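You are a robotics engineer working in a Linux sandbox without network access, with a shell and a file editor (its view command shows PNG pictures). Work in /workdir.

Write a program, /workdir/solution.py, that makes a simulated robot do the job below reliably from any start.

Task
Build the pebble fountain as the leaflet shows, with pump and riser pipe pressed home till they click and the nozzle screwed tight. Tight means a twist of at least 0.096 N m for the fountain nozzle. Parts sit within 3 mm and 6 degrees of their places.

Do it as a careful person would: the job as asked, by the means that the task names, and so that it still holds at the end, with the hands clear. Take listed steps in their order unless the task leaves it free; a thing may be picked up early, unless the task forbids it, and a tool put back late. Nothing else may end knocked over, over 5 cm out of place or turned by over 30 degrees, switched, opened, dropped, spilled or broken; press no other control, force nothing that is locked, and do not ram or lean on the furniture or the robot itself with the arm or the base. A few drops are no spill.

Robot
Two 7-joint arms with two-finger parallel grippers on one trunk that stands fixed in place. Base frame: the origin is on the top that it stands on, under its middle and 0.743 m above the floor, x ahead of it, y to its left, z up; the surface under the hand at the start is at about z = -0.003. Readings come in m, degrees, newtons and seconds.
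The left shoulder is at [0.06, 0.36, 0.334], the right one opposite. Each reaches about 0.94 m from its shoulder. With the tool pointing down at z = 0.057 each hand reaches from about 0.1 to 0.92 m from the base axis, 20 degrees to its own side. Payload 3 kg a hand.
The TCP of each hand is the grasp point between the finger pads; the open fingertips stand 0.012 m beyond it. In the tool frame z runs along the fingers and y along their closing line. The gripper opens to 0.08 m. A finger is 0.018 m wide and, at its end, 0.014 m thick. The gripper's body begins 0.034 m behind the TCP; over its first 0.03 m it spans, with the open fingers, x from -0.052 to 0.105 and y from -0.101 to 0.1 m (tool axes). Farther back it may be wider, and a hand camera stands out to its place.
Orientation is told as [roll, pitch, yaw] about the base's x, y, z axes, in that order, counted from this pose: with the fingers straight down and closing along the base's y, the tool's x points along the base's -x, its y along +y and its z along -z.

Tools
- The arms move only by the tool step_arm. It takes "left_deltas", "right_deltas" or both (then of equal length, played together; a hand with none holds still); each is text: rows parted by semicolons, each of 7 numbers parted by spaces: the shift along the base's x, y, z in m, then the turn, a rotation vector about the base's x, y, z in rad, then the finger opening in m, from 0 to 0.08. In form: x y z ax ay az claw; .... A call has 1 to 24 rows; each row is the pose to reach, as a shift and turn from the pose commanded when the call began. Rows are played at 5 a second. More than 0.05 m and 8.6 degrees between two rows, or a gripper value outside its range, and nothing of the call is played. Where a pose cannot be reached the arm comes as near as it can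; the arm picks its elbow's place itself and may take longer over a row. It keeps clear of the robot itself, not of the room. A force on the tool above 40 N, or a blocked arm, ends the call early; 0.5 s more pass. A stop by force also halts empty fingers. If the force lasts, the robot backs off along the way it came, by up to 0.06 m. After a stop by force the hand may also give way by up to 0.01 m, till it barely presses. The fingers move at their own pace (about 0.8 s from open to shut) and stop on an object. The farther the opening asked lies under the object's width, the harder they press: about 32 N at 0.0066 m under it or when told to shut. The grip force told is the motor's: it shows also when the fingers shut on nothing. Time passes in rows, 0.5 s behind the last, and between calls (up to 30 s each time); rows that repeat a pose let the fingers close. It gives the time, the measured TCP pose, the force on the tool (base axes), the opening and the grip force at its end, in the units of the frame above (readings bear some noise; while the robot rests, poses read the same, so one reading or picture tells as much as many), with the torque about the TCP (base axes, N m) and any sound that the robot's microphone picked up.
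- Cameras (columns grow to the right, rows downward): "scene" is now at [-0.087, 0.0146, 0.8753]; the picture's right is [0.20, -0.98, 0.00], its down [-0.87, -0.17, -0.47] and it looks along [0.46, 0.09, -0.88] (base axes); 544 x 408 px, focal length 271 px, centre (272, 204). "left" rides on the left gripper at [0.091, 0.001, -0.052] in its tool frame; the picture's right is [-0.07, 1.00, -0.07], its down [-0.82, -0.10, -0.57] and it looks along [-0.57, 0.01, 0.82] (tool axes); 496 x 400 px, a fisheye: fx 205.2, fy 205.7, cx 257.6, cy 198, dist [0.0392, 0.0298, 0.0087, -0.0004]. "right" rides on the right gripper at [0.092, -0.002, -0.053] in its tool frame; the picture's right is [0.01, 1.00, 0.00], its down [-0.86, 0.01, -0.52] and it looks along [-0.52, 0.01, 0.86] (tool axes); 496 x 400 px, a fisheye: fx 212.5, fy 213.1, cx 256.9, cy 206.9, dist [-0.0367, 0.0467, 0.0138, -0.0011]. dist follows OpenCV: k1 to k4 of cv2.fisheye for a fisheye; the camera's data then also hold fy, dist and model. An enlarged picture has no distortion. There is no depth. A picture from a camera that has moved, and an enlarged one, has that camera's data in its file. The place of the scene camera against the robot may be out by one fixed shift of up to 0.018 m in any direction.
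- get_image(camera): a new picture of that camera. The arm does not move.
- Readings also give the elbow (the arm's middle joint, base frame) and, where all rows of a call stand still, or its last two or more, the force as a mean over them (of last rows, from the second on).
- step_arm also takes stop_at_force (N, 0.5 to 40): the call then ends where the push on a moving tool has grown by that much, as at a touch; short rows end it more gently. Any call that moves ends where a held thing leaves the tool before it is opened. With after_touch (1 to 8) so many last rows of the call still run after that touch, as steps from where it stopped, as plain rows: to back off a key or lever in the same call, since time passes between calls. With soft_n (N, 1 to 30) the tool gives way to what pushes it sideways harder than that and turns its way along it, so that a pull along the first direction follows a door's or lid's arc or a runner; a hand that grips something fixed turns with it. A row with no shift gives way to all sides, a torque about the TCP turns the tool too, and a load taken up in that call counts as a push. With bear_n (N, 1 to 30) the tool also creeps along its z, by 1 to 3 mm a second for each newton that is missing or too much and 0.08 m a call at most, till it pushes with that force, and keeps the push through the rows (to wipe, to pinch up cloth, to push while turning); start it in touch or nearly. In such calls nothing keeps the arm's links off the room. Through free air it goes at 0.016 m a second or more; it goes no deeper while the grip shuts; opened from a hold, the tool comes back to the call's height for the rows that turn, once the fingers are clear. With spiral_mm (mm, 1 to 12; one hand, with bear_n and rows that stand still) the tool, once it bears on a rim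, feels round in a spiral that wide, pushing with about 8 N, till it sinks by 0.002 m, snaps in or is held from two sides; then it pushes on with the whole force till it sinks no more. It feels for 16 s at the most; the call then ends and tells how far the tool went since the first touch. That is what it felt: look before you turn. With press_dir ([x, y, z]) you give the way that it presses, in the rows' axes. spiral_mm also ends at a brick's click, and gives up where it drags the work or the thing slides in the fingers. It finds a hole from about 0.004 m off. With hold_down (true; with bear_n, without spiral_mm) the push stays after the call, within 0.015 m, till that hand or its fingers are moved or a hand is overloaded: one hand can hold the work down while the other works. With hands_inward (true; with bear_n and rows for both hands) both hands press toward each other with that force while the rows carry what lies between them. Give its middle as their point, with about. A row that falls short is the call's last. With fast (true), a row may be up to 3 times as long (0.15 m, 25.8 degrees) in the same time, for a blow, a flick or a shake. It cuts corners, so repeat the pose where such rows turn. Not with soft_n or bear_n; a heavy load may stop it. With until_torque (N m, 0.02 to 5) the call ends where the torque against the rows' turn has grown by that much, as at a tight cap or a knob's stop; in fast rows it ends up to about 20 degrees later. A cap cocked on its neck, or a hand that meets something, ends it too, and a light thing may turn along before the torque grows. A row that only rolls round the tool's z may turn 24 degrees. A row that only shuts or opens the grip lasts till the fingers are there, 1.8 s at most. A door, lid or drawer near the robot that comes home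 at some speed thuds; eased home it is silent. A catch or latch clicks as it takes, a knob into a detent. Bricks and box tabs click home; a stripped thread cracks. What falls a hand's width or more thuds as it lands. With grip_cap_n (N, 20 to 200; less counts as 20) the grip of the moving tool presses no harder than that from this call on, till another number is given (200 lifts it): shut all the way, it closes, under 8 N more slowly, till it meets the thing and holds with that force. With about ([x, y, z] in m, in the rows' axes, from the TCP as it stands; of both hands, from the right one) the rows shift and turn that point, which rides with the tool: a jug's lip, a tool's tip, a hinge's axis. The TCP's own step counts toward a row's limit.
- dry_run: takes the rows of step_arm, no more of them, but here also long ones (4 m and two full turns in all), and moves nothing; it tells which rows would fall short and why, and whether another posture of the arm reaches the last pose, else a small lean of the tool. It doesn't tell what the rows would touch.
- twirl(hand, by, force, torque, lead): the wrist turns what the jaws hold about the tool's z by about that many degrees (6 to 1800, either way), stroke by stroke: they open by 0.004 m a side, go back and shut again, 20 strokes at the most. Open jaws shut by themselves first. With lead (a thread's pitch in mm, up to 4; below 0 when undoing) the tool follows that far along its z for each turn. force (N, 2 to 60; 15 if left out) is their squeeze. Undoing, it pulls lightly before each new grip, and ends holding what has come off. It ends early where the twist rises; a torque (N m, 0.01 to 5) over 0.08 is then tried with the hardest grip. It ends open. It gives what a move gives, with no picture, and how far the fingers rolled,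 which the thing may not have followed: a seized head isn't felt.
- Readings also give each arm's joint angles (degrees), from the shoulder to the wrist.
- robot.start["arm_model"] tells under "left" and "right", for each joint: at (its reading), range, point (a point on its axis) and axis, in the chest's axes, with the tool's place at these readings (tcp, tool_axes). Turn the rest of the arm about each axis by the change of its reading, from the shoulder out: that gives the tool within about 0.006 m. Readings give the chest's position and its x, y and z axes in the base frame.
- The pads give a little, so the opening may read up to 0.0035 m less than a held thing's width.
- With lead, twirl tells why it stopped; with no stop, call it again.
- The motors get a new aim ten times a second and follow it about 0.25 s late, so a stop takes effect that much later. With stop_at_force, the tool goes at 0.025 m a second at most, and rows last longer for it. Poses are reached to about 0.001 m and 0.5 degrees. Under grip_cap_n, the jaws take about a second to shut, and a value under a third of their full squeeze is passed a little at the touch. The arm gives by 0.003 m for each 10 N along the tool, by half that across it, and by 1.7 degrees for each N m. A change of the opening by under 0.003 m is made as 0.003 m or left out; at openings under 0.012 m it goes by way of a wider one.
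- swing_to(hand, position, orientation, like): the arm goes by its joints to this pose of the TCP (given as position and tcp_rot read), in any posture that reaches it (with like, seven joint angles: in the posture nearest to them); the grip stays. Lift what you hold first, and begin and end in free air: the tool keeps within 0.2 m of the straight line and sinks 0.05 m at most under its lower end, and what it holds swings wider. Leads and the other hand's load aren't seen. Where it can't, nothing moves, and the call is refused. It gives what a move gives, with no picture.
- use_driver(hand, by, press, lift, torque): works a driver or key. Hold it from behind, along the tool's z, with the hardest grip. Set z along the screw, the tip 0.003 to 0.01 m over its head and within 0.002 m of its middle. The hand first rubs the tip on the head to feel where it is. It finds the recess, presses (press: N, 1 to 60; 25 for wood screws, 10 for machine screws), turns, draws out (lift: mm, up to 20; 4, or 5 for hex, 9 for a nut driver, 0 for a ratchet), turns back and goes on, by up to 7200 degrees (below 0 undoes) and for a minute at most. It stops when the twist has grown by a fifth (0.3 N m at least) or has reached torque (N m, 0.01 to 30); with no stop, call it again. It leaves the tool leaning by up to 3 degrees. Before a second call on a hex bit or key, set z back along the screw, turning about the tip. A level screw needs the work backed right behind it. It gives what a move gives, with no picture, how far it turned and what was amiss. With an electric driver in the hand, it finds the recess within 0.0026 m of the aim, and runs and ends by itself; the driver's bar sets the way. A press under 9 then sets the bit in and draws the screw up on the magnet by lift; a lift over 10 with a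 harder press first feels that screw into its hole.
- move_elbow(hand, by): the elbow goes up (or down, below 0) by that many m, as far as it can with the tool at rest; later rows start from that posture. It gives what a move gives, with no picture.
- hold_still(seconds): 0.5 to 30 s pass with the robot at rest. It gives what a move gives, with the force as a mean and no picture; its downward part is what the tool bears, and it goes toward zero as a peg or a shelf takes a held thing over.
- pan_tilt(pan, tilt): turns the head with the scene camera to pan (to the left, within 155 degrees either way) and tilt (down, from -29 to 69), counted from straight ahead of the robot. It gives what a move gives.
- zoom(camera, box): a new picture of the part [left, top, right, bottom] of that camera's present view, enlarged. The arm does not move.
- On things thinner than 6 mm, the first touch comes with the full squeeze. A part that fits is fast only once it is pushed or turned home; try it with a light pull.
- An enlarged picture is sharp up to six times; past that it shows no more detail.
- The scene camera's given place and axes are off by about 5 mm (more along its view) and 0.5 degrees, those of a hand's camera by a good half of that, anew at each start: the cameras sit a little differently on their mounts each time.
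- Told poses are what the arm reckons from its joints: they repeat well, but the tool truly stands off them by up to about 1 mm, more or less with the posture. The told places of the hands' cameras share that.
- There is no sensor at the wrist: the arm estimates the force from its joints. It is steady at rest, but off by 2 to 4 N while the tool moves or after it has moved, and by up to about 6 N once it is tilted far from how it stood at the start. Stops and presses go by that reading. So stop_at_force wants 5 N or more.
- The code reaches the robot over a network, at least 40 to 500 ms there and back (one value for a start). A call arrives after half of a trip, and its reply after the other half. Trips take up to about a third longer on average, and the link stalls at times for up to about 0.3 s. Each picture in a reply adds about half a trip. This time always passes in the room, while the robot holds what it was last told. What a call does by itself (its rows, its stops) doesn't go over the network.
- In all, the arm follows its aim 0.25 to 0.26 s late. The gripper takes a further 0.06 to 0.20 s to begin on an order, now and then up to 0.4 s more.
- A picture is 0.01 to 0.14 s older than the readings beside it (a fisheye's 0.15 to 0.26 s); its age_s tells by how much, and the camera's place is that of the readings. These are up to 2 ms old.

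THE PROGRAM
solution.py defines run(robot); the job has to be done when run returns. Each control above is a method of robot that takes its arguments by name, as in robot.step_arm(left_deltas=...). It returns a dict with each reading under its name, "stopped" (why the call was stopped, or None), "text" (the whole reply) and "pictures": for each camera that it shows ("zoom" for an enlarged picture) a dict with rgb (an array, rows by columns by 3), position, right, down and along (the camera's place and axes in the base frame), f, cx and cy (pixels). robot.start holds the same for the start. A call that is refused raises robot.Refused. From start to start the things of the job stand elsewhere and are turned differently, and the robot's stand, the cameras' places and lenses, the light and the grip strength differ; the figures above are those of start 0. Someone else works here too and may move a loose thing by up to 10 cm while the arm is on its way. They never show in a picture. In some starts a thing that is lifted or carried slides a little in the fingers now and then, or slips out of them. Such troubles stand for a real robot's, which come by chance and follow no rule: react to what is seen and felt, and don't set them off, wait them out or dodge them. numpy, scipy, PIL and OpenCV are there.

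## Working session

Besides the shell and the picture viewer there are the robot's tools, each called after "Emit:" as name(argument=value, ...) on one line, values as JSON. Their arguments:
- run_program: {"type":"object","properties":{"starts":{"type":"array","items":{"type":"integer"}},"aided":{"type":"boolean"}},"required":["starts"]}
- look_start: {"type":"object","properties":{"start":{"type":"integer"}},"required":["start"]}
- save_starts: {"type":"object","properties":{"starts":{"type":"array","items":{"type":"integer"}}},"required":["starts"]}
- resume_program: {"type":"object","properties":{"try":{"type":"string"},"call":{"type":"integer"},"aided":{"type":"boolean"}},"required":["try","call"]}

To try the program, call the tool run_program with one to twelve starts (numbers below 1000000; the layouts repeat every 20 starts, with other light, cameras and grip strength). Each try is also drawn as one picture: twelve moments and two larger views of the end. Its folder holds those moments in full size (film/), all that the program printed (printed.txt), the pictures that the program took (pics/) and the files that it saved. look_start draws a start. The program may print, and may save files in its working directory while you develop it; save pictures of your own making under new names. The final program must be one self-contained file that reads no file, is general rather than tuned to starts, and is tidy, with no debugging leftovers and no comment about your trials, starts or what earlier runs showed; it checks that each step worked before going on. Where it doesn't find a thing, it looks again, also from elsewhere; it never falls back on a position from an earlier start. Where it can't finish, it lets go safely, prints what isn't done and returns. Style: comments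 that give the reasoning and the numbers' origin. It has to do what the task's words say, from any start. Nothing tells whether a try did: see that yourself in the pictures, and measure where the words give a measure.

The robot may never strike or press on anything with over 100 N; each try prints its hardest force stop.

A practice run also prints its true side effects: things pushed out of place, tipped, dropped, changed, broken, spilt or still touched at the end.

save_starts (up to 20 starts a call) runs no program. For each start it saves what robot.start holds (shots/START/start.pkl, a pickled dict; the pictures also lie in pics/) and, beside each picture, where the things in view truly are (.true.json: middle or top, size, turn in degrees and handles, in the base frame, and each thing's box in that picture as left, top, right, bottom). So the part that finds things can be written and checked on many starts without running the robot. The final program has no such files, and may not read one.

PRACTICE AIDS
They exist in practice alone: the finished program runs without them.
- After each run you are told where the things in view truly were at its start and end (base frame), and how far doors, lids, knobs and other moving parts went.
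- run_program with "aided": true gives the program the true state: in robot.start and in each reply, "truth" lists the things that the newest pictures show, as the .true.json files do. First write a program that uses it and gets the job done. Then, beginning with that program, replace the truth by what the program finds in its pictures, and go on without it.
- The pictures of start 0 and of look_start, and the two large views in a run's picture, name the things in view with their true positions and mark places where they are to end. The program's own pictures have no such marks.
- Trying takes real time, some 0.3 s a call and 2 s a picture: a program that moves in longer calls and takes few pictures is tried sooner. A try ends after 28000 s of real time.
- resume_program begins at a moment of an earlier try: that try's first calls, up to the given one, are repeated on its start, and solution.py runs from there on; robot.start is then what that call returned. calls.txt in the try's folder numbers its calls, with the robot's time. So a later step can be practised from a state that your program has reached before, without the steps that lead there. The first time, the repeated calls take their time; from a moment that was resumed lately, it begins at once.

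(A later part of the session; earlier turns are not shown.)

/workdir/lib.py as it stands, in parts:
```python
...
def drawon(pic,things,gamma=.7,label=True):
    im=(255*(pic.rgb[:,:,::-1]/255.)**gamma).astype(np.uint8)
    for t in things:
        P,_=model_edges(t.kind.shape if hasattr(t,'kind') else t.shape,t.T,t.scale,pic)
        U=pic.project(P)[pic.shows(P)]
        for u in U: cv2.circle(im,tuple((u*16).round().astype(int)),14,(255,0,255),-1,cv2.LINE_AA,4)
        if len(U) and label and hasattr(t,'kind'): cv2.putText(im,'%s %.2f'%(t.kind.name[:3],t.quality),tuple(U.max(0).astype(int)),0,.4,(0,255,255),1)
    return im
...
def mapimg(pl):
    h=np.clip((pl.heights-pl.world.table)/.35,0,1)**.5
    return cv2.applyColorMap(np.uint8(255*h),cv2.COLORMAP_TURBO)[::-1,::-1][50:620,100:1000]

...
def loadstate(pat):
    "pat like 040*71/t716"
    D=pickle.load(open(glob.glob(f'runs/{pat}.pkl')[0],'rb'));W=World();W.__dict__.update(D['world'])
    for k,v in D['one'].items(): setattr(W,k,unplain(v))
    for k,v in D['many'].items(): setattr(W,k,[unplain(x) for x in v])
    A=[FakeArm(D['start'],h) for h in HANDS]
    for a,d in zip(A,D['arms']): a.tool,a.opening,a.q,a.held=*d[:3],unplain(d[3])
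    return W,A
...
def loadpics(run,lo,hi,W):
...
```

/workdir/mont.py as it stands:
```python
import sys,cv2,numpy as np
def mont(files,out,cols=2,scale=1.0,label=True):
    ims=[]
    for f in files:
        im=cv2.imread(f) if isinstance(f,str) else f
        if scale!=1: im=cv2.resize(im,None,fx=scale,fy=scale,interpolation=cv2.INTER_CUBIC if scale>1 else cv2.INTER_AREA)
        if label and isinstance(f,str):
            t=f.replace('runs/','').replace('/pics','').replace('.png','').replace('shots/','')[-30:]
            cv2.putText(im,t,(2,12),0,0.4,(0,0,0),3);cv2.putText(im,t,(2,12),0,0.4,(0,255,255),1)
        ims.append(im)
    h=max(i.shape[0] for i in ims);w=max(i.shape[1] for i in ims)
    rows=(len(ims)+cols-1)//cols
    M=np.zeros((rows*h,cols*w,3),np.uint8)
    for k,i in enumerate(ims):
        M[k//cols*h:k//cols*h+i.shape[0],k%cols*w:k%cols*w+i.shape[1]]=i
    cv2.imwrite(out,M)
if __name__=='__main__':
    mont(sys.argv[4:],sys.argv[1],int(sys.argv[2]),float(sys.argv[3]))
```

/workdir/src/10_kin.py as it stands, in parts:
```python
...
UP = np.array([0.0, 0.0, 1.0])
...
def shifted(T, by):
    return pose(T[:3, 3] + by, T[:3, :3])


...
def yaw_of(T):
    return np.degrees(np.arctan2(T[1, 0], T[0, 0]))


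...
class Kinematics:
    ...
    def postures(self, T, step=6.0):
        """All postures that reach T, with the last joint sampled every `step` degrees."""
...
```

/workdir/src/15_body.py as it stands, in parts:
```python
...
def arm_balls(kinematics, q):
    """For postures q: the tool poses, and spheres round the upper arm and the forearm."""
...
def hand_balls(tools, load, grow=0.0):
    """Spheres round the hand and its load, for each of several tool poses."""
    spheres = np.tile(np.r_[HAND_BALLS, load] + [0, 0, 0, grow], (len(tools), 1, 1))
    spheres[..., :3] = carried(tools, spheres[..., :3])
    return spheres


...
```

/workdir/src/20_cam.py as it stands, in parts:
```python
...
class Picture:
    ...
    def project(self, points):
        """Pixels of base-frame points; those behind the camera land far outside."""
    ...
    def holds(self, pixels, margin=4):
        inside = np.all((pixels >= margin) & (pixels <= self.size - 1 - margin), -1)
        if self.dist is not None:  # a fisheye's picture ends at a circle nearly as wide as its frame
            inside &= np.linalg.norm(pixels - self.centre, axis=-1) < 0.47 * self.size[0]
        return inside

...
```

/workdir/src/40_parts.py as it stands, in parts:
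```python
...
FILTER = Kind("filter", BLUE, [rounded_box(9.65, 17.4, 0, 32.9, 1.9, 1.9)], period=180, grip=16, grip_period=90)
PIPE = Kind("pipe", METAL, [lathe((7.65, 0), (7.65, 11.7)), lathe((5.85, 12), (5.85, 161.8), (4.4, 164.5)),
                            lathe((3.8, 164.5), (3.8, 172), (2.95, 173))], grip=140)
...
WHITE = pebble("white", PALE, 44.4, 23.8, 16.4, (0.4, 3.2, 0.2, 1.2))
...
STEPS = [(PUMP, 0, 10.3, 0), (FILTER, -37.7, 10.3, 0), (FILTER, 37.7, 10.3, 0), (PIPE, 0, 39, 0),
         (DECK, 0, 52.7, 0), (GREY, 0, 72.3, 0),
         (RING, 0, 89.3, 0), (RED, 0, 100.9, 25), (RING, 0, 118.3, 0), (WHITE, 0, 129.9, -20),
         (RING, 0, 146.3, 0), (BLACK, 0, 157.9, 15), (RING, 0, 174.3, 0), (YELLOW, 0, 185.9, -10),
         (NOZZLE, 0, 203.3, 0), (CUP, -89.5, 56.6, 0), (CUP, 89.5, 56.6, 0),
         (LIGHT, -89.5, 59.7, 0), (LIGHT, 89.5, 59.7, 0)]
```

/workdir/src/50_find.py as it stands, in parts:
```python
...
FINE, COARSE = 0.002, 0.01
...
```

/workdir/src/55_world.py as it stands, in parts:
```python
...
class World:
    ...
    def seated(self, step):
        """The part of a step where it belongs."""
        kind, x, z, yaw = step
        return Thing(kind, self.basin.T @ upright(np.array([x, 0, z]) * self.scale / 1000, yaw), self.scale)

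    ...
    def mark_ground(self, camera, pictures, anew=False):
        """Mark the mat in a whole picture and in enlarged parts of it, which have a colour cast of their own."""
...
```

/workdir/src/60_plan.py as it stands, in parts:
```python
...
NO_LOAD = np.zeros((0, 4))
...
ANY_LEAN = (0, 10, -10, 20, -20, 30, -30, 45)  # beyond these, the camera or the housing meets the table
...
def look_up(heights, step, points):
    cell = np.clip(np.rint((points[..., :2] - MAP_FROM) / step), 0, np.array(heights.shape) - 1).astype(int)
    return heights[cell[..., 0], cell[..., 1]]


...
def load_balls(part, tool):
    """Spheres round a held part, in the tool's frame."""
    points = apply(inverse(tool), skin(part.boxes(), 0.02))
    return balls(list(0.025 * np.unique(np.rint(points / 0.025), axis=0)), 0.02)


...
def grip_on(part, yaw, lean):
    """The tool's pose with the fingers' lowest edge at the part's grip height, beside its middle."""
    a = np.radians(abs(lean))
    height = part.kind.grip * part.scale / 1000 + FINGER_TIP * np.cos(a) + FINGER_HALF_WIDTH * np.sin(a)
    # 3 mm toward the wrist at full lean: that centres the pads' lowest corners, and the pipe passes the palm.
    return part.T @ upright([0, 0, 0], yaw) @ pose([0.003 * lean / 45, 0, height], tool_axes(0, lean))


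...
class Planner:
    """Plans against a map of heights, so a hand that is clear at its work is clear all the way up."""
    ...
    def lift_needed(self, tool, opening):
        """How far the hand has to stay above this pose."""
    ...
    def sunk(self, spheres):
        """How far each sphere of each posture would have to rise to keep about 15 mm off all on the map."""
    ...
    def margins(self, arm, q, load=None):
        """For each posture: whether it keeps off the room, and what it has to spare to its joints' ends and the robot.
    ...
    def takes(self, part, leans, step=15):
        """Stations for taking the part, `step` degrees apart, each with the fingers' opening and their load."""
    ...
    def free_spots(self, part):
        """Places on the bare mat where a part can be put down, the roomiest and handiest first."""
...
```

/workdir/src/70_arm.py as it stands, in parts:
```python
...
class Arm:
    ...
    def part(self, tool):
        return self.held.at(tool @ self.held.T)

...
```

```bash
cd /workdir && awk '/== step 2 filter call 623/,/!!/' runs/045*82/log.txt | cut -c1-170; cat fm.py; cat > tmp/y.py <<'E'
from lib import *
W,A=loadstate('045*82/s623');pl=Planner(W,A);im=mapimg(pl).copy()
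fs=sorted(glob.glob('runs/045*82/pics/*_right.png'),key=lambda f:int(os.path.basename(f).split('_')[0]))
a=cv2.imread(fs[-1]);fs=sorted(glob.glob('runs/045*82/pics/*_scene.png'),key=lambda f:int(os.path.basename(f).split('_')[0]));b=cv2.imread(fs[-1])
o=np.zeros((980,1040,3),np.uint8);o[:570,:900]=im;o[570:970,:496]=a;o[570:978,496:]=b;cv2.imwrite('tmp/a.png',o)
E
./py tmp/y.py
```

```text
== step 2 filter call 623 cpu 348 loose 17
  in plan 17.6 drag right lean 60 [ 0.18 -0.44 -0.01] [ 0.21 -0.44 -0.01] 4s
624 1137 withdraw<travel<park l [367.5  31.1  98.6] F [-1.2, -1.6, 0.5] w 0.0433  
625 1139 swing_to<travel<park<visit<fetch l [518.3 315.3 292.4] F [-1.1, -1.8, 2.5] w 0.0433  
626 1141 swing_to<travel<park<visit<fetch l [358.  569.3 482.7] F [-1.5, 0.7, 0.4] w 0.0433  
627 1143 swing_to<travel<visit<fetch r [ 183.3 -439.3  129.1] F [-1.1, 1.4, 0.4] w 0.0433  
628 1144 move<visit<fetch r [ 185.2 -439.2  130.3] F [-1.2, 1.3, 0.7] w 0.0801  
630 1146 move<fetch r [ 184.1 -439.2  129.2] F [-0.9, 1.5, 0.7] w 0.0801  
  in kinds [0.92 0.39 0.64] -0.0
  fit 02_052_examine0 filter sup 1.00/0.92 mv [ 0.7  0.5 -0.   0.3] at [ 183.7 -438.9   -7.8] 149.0 sc 1.016
  in plan 16.7 drag right lean 60 [ 0.18 -0.44 -0.01] [ 0.21 -0.44 -0.01] 4s
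632 1153 jaws<drag<fetch r [ 184.  -439.3  129.1] F [-1.3, 0.7, -0.3] w 0.0  
633 1154 move<feel_down<drag r [ 184.  -439.3  129.1] F [-1.1, 0.6, -0.3] w 0.0  
634 1158 feel_down<drag<fetch r [ 183.7 -438.9   55.2] F [-1.2, 1.1, 0.2] w 0.0  
635 1159 feel_down<drag<fetch r [ 183.6 -439.1   49.1] F [-0.5, 0.8, 0.4] w 0.0  
636 1161 feel_down<drag<fetch r [ 183.4 -438.4   40.4] F [-1.1, 1.3, 0.8] w 0.0 STOP stopped in row 8 (right hand): the force on the tool changed by as muc 
637 1162 drag<fetch r [ 183.7 -438.6   40.3] F [-1.4, 1.6, 6.5] w 0.0  
638 1164 drag<fetch r [ 213.4 -438.5   36.4] F [-1.4, 2.2, 0.3] w 0.0  
639 1166 move<rise<drag r [ 213.6 -438.3   75.9] F [-1.2, 2.1, 0.9] w 0.0  
  in plan 16.6 drag right lean 60 [ 0.21 -0.44 -0.01] [ 0.24 -0.44 -0.01] 4s
640 1172 swing_to<travel<visit<fetch r [ 213.9 -438.5  130. ] F [-0.8, 1.5, 0.7] w 0.0  
641 1173 move<visit<fetch r [ 213.1 -439.   129. ] F [-0.9, 1.0, 0.6] w 0.0801  
!! the filter is no longer where it was
import sys,glob,cv2
from mont import mont
fs=sum((sorted(glob.glob(f'/workdir/runs/{a.split("/")[0]}*/f{a.split("/")[1]}*.jpg')) for a in sys.argv[1:]),[])
mont([cv2.imread(f) for f in fs],'/workdir/tmp/a.png',min(6,len(fs)),1);print(len(fs))
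```

View /workdir/tmp/a.png

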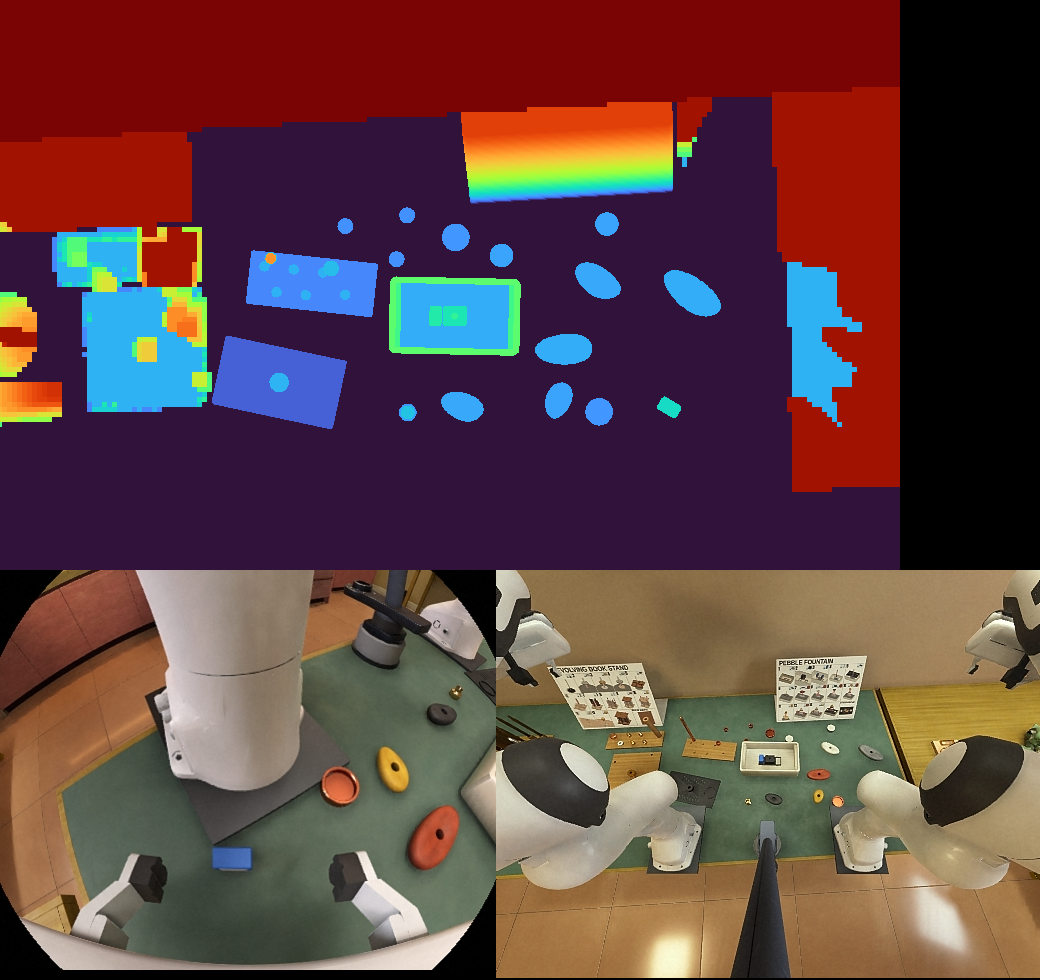

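```bash
cd /workdir && cat > tmp/y.py <<'E'
from lib import *
ims=[]
for pat,k in(('045*85/t571',PIPE),('045*87/t443',FILTER)):
    W,A=loadstate(pat);pl=Planner(W,A);im=mapimg(pl).copy()
    for t in W.loose:
        if t.kind.whole is k: print(t.kind.tipped,t.place,yaw_of(t.T),t.quality)
    fs=sorted(glob.glob(f'runs/{pat[:6]}/pics/*_scene.png'),key=lambda f:int(os.path.basename(f).split('_')[0]));b=cv2.imread(fs[-1])[60:330,90:450]
    ims.append(np.hstack([cv2.resize(im,(640,405)),cv2.resize(b,(540,405))]))
cv2.imwrite('tmp/a.png',np.vstack(ims))
E
./py tmp/y.py
```

```text
True [ 0.55  0.52 -0.01] 167.95566625750035 0.2693386500636015
True [ 0.8   0.34 -0.  ] -4.425720533719237 0.6465287600807694
```

View /workdir/tmp/a.png

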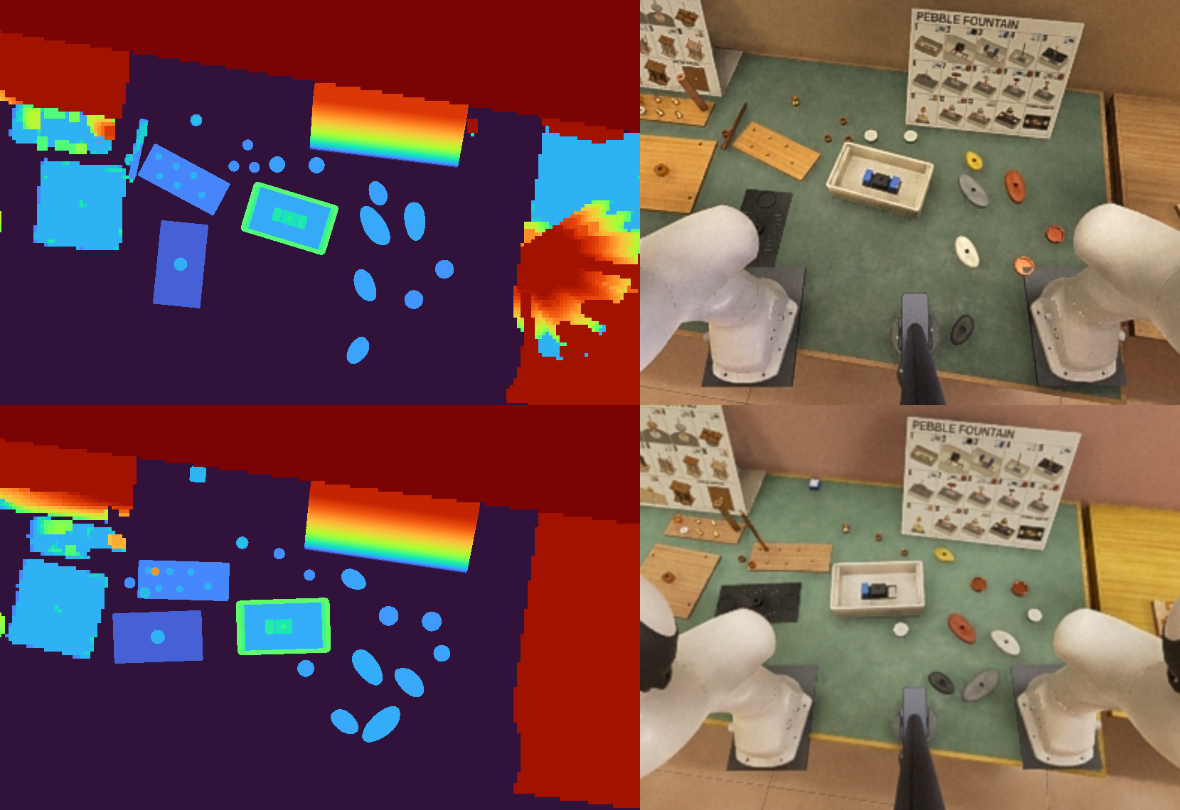

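```bash
cd /workdir && cat > tmp/y.py <<'E'
from lib import *
W,A=loadstate('045*85/t571');part=[t for t in W.loose if t.kind.whole is PIPE][0];pl=Planner(W,A,part);seat=W.seated(STEPS[3])
print(part.kind.grip_shifts,part.kind.grip)
for lean in (0,30,45,-30):
    print(lean,[[round(1000*pl.lift_needed(shifted(grip_on(part,y,lean),a*part.T[:3,0]/1000),o)) for a in part.kind.grip_shifts] for y in(0,180) for o in(.028,.02)])
T=list(pl.takes(part,ANY_LEAN));print(len(T),[np.round(s,2) for s in islice(pl.free_spots(part),6)])
W,A=loadstate('045*87/t443');part=[t for t in W.loose if t.kind.whole is FILTER][0];pl=Planner(W,A,part)
for lean in (0,30,45,-30):
  for y in(0,180):
    g=grip_on(part,y,lean);q=A[0].kinematics.postures(g);T,u,f=arm_balls(A[0].kinematics,q) if len(q) else (0,0,0)
    print(lean,y,round(pl.lift_needed(g,.045),3),len(q),len(q) and pl.margins(A[0],q)[0].sum(),pl.sunk(hand_balls(shifted(g,.2*UP)[None],NO_LOAD)).round(0),pl.sunk(hand_balls(shifted(g,.2*UP)[None],load_balls(part,g))).max().round())
print([ (round(x,2),round(float(look_up(pl.heights,FINE,np.array([x,.34]))),2)) for x in np.arange(.8,.88,.01)])
E
./py tmp/y.py
```

```text
[-60, -30, 0, 30, 60] 1.6
0 [[215, 215, 144, 28, 38], [215, 215, 144, 28, 38], [215, 215, 144, 28, 38], [215, 215, 144, 28, 38]]
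30 [[213, 18, 28, 28, 36], [213, 18, 28, 28, 36], [288, 259, 231, 185, 157], [288, 259, 231, 185, 157]]
45 [[207, 24, 30, 27, 38], [207, 24, 30, 27, 38], [298, 288, 264, 247, 204], [298, 288, 264, 247, 204]]
-30 [[288, 259, 231, 185, 157], [288, 259, 231, 185, 157], [213, 33, 28, 28, 36], [213, 33, 28, 28, 36]]
0 [array([ 0.42, -0.41, -0.01]), array([ 0.18,  0.66, -0.01]), array([ 0.18,  0.71, -0.01]), array([ 0.19,  0.76, -0.01]), array([ 0.19,  0.81, -0.01]), array([ 0.21,  0.86, -0.01])]
0 0 8.955 13 0 [[ 9.  9.  9.  9.  9.  9.  9.  9.  9. -0. -0.  9.  9.]] 9.0
0 180 8.955 13 0 [[ 9.  9.  9.  9.  9.  9.  9.  9. -0.  9.  9.  9.  9.]] 9.0
30 0 8.977 0 0 [[ 9.  9.  9.  9.  9.  9.  9.  9.  9.  9. -0.  9.  9.]] 9.0
30 180 8.908 16 11 [[-0. -0.  9. -0.  9. -0. -0. -0. -0.  9.  9.  9.  9.]] 9.0
45 0 8.994 0 0 [[9. 9. 9. 9. 9. 9. 9. 9. 9. 9. 9. 9. 9.]] 9.0
45 180 8.898 76 46 [[-0. -0. -0. -0. -0. -0. -0. -0. -0.  9.  9.  9.  9.]] 9.0
-30 0 8.924 26 21 [[ 9. -0.  9. -0. -0. -0. -0. -0.  9. -0. -0.  9.  9.]] 9.0
-30 180 8.993 0 0 [[9. 9. 9. 9. 9. 9. 9. 9. 9. 9. 9. 9. 9.]] 9.0
[(np.float64(0.8), -0.0), (np.float64(0.81), -0.0), (np.float64(0.82), -0.0), (np.float64(0.83), 9.0), (np.float64(0.84), 9.0), (np.float64(0.85), 9.0), (np.float64(0.86), 9.0), (np.float64(0.87), 9.0)]
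```

```bash
cd /workdir && for f in runs/0{29,3?,4?}_*/log.txt; do n=$(grep -c "rise<take" $f); s=$(grep -c "slipped" $f); echo "$(echo $f | cut -c6-16) $n $s"; done | awk '{a+=$2;b+=$3; if($3>0) printf "%s:%s/%s ",$1,$3,$2} END{print "\n",a,b,NR}'; for f in $(grep -l slipped runs/*/log.txt); do awk -v f=$(echo $f | cut -c6-16) '/== step/{st=$3} /jaws<take/{t=$2;n++;l=""} /^[0-9]/{split($3,a,"<"); l=l" "a[1]":"($2-t); last=$0} /slipped/{match(last,/\[[^]]*\]/); print f,"step",st,"lift",n,l,substr(last,RSTART,RLENGTH)}' $f; done | sed 's/  */ /g; s/jaws:0//' | cut -c1-170
```

```text
033_start61:2/0 037_start67:1/0 039_start69:1/24 040_start71:2/14 040_start72:2/3 040_start76:1/22 043_start72:1/3 043_start77:1/21 043_start78:1/8 043_start93:1/4 
 244 13 46
033_start61 step 4 lift 6  glide:3 glide:4 swing:5 swing:7 swing:9 glide:11 [378.2 142.9 287.2]
033_start61 step 5 lift 8  glide:2 glide:3 swing:4 swing:6 swing:8 glide:10 [372.4 144.7 279.6]
037_start67 step 0 lift 1 play:0 play:3 play:9 REFUSED:-216 swing_to:11 [222.5 210.3 143.6]
039_start69 step 4 lift 7  move:3 withdraw:4 [327.8 358.7 75.9]
040_start71 step 7 lift 10  move:3 withdraw:4 swing_to:6 swing_to:9 swing_to:11 swing_to:13 swing_to:15 withdraw:17 [602.3 149.4 244.7]
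040_start71 step 8 lift 12  move:2 [517.2 149.3 49.4]
040_start72 step 0 lift 1  move:2 [119.6 -52.2 66.5]
040_start72 step 0 lift 2  move:3 swing_to:5 [110.3 -85.2 182.5]
040_start76 step 4 lift 5  move:2 [224.3 175.4 61.7]
043_start72 step 2 lift 3  move:2 [ 87.5 218.9 70.9]
043_start77 step 15 lift 17  move:3 withdraw:4 swing_to:7 [349.5 159.7 373.9]
043_start78 step 3 lift 4  move:2 withdraw:4 [521.4 482. 203.1]
043_start93 step 2 lift 4  move:2 withdraw:5 swing_to:7 [573.2 382.4 365.7]
```

```bash
cd /workdir && cat > tmp/y.py <<'E'
from lib import *
ims=[]
for run,at in(('045*81',(.463,-.191,.02)),('045*83',(.142,.16,.01))):
    W,A=loadstate(run+('/t288' if '81' in run else '/t238'))
    ns=sorted(int(os.path.basename(f).split('_')[0]) for f in glob.glob(f'runs/{run}/pics/*_scene.png'));print(ns)
    print([(t.kind.tipped,t.place,round(t.quality,2)) for t in W.loose if t.kind.whole in(FILTER,WHITE)])
    P=loadpics(run,ns[-2],ns[-2]+40,W)
    for p in P:
        u=p.project(np.array([at]))[0]
        if not p.whole and p.holds(u[None])[0]: ims.append(cv2.resize(cv2.getRectSubPix(p.rgb[:,:,::-1].copy(),(140,140),tuple(map(float,u))),None,fx=2,fy=2))
mont(ims,'tmp/a.png',4,1)
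E
./py tmp/y.py; cat src/30_fit.py | sed -n '60,176p'
```

```text
[0, 7, 79, 131, 215, 296, 326, 371, 416]
[(True, array([ 0.47, -0.2 , -0.  ]), np.float64(0.32)), (False, array([ 0.58, -0.29, -0.  ]), np.float64(0.15))]
[0, 8, 68, 124, 239, 275, 311, 348]
[(False, array([ 0.26, -0.53, -0.  ]), np.float64(0.69)), (True, array([ 0.16,  0.07, -0.  ]), np.float64(0.59)), (False, array([ 0.08,  0.01, -0.  ]), np.float64(0.3))]
def only(edges, test):
    """The edges at those points x, y, z that pass the test."""
    def some(eye):
        points, directions = edges(eye)
        return points[test(*points.T)], directions[test(*points.T)]
    return some


def line(a, b):
    """A straight edge, less its corners."""
    points = np.linspace(a, b, int(np.linalg.norm(b - a)))[1:-1]
    return lambda eye: (points, np.tile(unit(b - a), (len(points), 1)))


def fingertips(opening):
    """The edges of the dark pads and their white backs, in the tool's frame, as the hand's camera sees them."""
    edges = np.array([[[8.75, 9.2, 8.8], [8.75, 9.3, -5.3]], [[8.75, 13.8, 9.3], [8.75, 14.15, -5.4]],
                      [[8.75, 8, -5.5], [-8.75, 8.3, -5.2]], [[-8.75, 8.3, -5.2], [-8.75, 0, -5.2]],
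                      [[-8.75, 0, -5.2], [-8.75, 0, 1.4]], [[6.7, 0, 11.4], [6.7, 13, 11.4]]]) + [0, 500 * opening, 0]
    return [line(*edge * [1, side, 1]) for edge in edges for side in (1, -1)]


def model_edges(shape, T, scale, picture):
    """Points and directions, in the base frame, of a shape (a list of edges in mm) at pose T."""
    size = scale / 1000
    found = [edges(apply(inverse(T), picture.eye) / size) for edges in shape]
    points, directions = (np.concatenate(x) for x in zip(*found))
    return apply(T, points * size), directions @ T[:3, :3].T


def edge_pixels(picture, points, directions):
    pixels = picture.project(points)
    tangents = unit(picture.project(points + 1e-4 * directions) - pixels)
    return pixels, tangents[..., ::-1] * [1, -1]


def pixels_per_mm(picture, point):
    view = unit(point - picture.eye)
    across = np.cross(view, picture.T[:3, :2].T)
    steps = picture.project(point + 0.001 * unit(across)) - picture.project(point)
    return np.linalg.norm(steps, axis=1).mean()


def seek_edges(picture, image, pixels, normals, reach):
    """Along each normal, the offset (px) and contrast of the best edge within about `reach` px."""
    steps = np.arange(-int(2 * reach) - 2, int(2 * reach) + 3.0)
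    line = pixels[:, None] + steps[:, None] * normals[:, None]
    tangents = (normals[:, ::-1] * [1, -1])[:, None]
    profile = sum(picture.sample(line + k * tangents, image) for k in (-2, 0, 2)) / 3
    slope = np.linalg.norm((profile[:, 2:] - profile[:, :-2]) @ OPPONENT.T, axis=2)
    before, here, after = slope[:, :-2], slope[:, 1:-1], slope[:, 2:]
    steps = steps[2:-2]
    worth = here * (here >= before) * (here >= after) / (profile[:, 2:-2].mean(2) + DARK_LEVEL)
    pick = np.arange(len(pixels)), np.argmax(np.sqrt(worth) * np.exp(-0.5 * (steps / reach) ** 2), 1)
    bend = np.maximum(2 * here[pick] - before[pick] - after[pick], 1e-6)
    return steps[pick[1]] + np.clip((after[pick] - before[pick]) / (2 * bend), -1, 1), worth[pick]


def nudged(T, by):
    """T shifted by by[:3] (mm) and turned about its own origin by by[3:6] (degrees)."""
    return pose(T[:3, 3] + by[:3] / 1000, from_rotvec(np.radians(by[3:6])) @ T[:3, :3])


def doubt(across=0.0, height=0.0, tilt=0.0, yaw=0.0, size=0.0, mount=(0.0, 0.0, 0.0)):
    """How far a first guess may be out, in mm, degrees and percent; for the mount: shift, aim and roll."""
    return np.r_[across, across, height, tilt, tilt, yaw, size, np.repeat(mount, (3, 2, 1))] + 1e-5


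class Fit:
    """A shape laid onto the edges in some pictures, by robust least squares.

    `reach` (mm) is how far from the first guess edges are sought; it narrows round by round.
    `support` is the share of the shape's visible edges that the pictures then bear out.
    """

    def __init__(self, shape, pictures, T, scale, sigma, reach=3.0):
        self.shape, self.pictures = shape, pictures
        images = [picture.smooth() for picture in pictures]
        mounts = [picture.mount for picture in pictures]
        x = np.zeros(len(sigma))
        reaches = np.r_[reach, np.geomspace(reach, 0.3, 2 + int(2.5 * np.log(reach / 0.3))), 0.3]
        for k, reach in enumerate(np.r_[reaches, 0.3]):
            self.T, self.scale = nudged(T, x), scale * (1 + x[6] / 100)
            for picture, mount in zip(pictures, mounts):
                picture.remount(nudged(mount, x[7:]))
            parts = [self.equations(*pair, reach) for pair in zip(pictures, images)]
            J, miss, contrast = (np.concatenate(column) for column in zip(*parts))
            if k == len(reaches):
                break
            step = np.zeros(len(x))
            for spread in (4.0, 2.0, 1.0, 1.0):
                weight = (contrast / (contrast + 0.05)) ** 2 / (spread + (miss - J @ step) ** 2)
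                normal = J.T @ (weight[:, None] * J) + np.diag(sigma ** -2.0)
                step = np.linalg.solve(normal, J.T @ (weight * miss) - x / sigma**2)
            x += step
        self.moved = x
        self.seen = len(miss) / sum(len(model_edges(shape, self.T, 1, picture)[0]) for picture in pictures)
        self.support = np.sum((contrast > 0.03) & (abs(miss) < 2.5)) / max(len(miss), 20)
        self.closeness = np.sum((contrast > 0.03) / (1 + miss**2)) / max(len(miss), 20)

    def equations(self, picture, image, reach):
        """For each edge point: how the unknowns move it, how far off it lies, and its contrast."""
        points, directions = model_edges(self.shape, self.T, self.scale, picture)
        pixels, normals = edge_pixels(picture, points, directions)
        seen = picture.shows(points)
        if not seen.any():
            return np.zeros((0, 13)), np.zeros(0), np.zeros(0)
        points, pixels, normals = points[seen], pixels[seen], normals[seen]
        reach = max(1.5, reach * pixels_per_mm(picture, points.mean(0)))
        miss, contrast = seek_edges(picture, image, pixels, normals, reach)
        moved = picture.project(points[:, None] + 1e-4 * np.eye(3)) - pixels[:, None]
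        slope = 10 * np.sum(moved * normals[:, None], 2)  # px for each mm of shift
        arm, ray = (1000 * (points - T[:3, 3]) for T in (self.T, picture.carrier))
        axes = picture.carrier[:3, :3]
        J = np.c_[slope, np.radians(np.cross(arm, slope)), np.sum(arm * slope, 1) / 100,
                  -slope @ axes, -np.radians(np.cross(ray, slope)) @ axes]
        return J / (0.3 * reach), miss / (0.3 * reach), contrast
```

View /workdir/tmp/a.png

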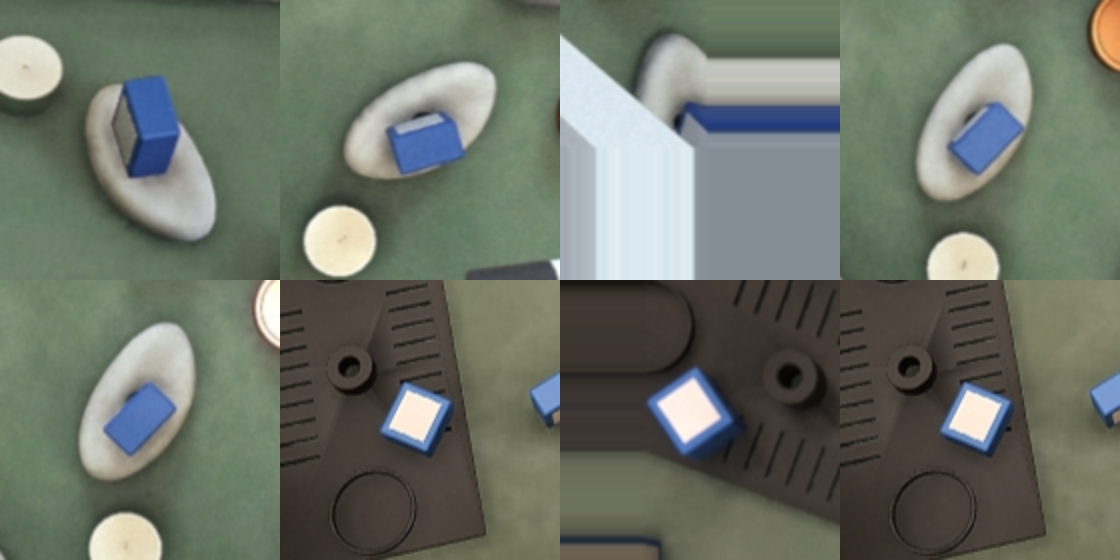

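```bash
cd /workdir && cat > tmp/y.py <<'E'
from lib import *
run='045*83';W,A=loadstate(run+'/t238')
print([os.path.basename(f) for f in sorted(glob.glob(f'runs/{run}/pics/27[2-5]*.png'))])
P=loadpics(run,274,274,W);p=P[0];a=drawon(p,[t for t in W.loose if t.kind.whole is FILTER]);b1=p.bare.copy()
W.mark_ground('left',[p]);m=np.uint8(255*np.dstack([b1,p.bare,p.bare]))
S=loadpics(run,239,239,W)[0];b=drawon(S,W.loose)
cv2.imwrite('tmp/a.png',np.hstack([a,m,b[:400]]))
E
./py tmp/y.py
```

```text
['275_scene.png']Traceback (most recent call last):
  File "/workdir/tmp/y.py", line 4, in <module>
    P=loadpics(run,274,274,W);p=P[0];a=drawon(p,[t for t in W.loose if t.kind.whole is FILTER]);b1=p.bare.copy()
                                ~^^^
IndexError: list index out of range
```

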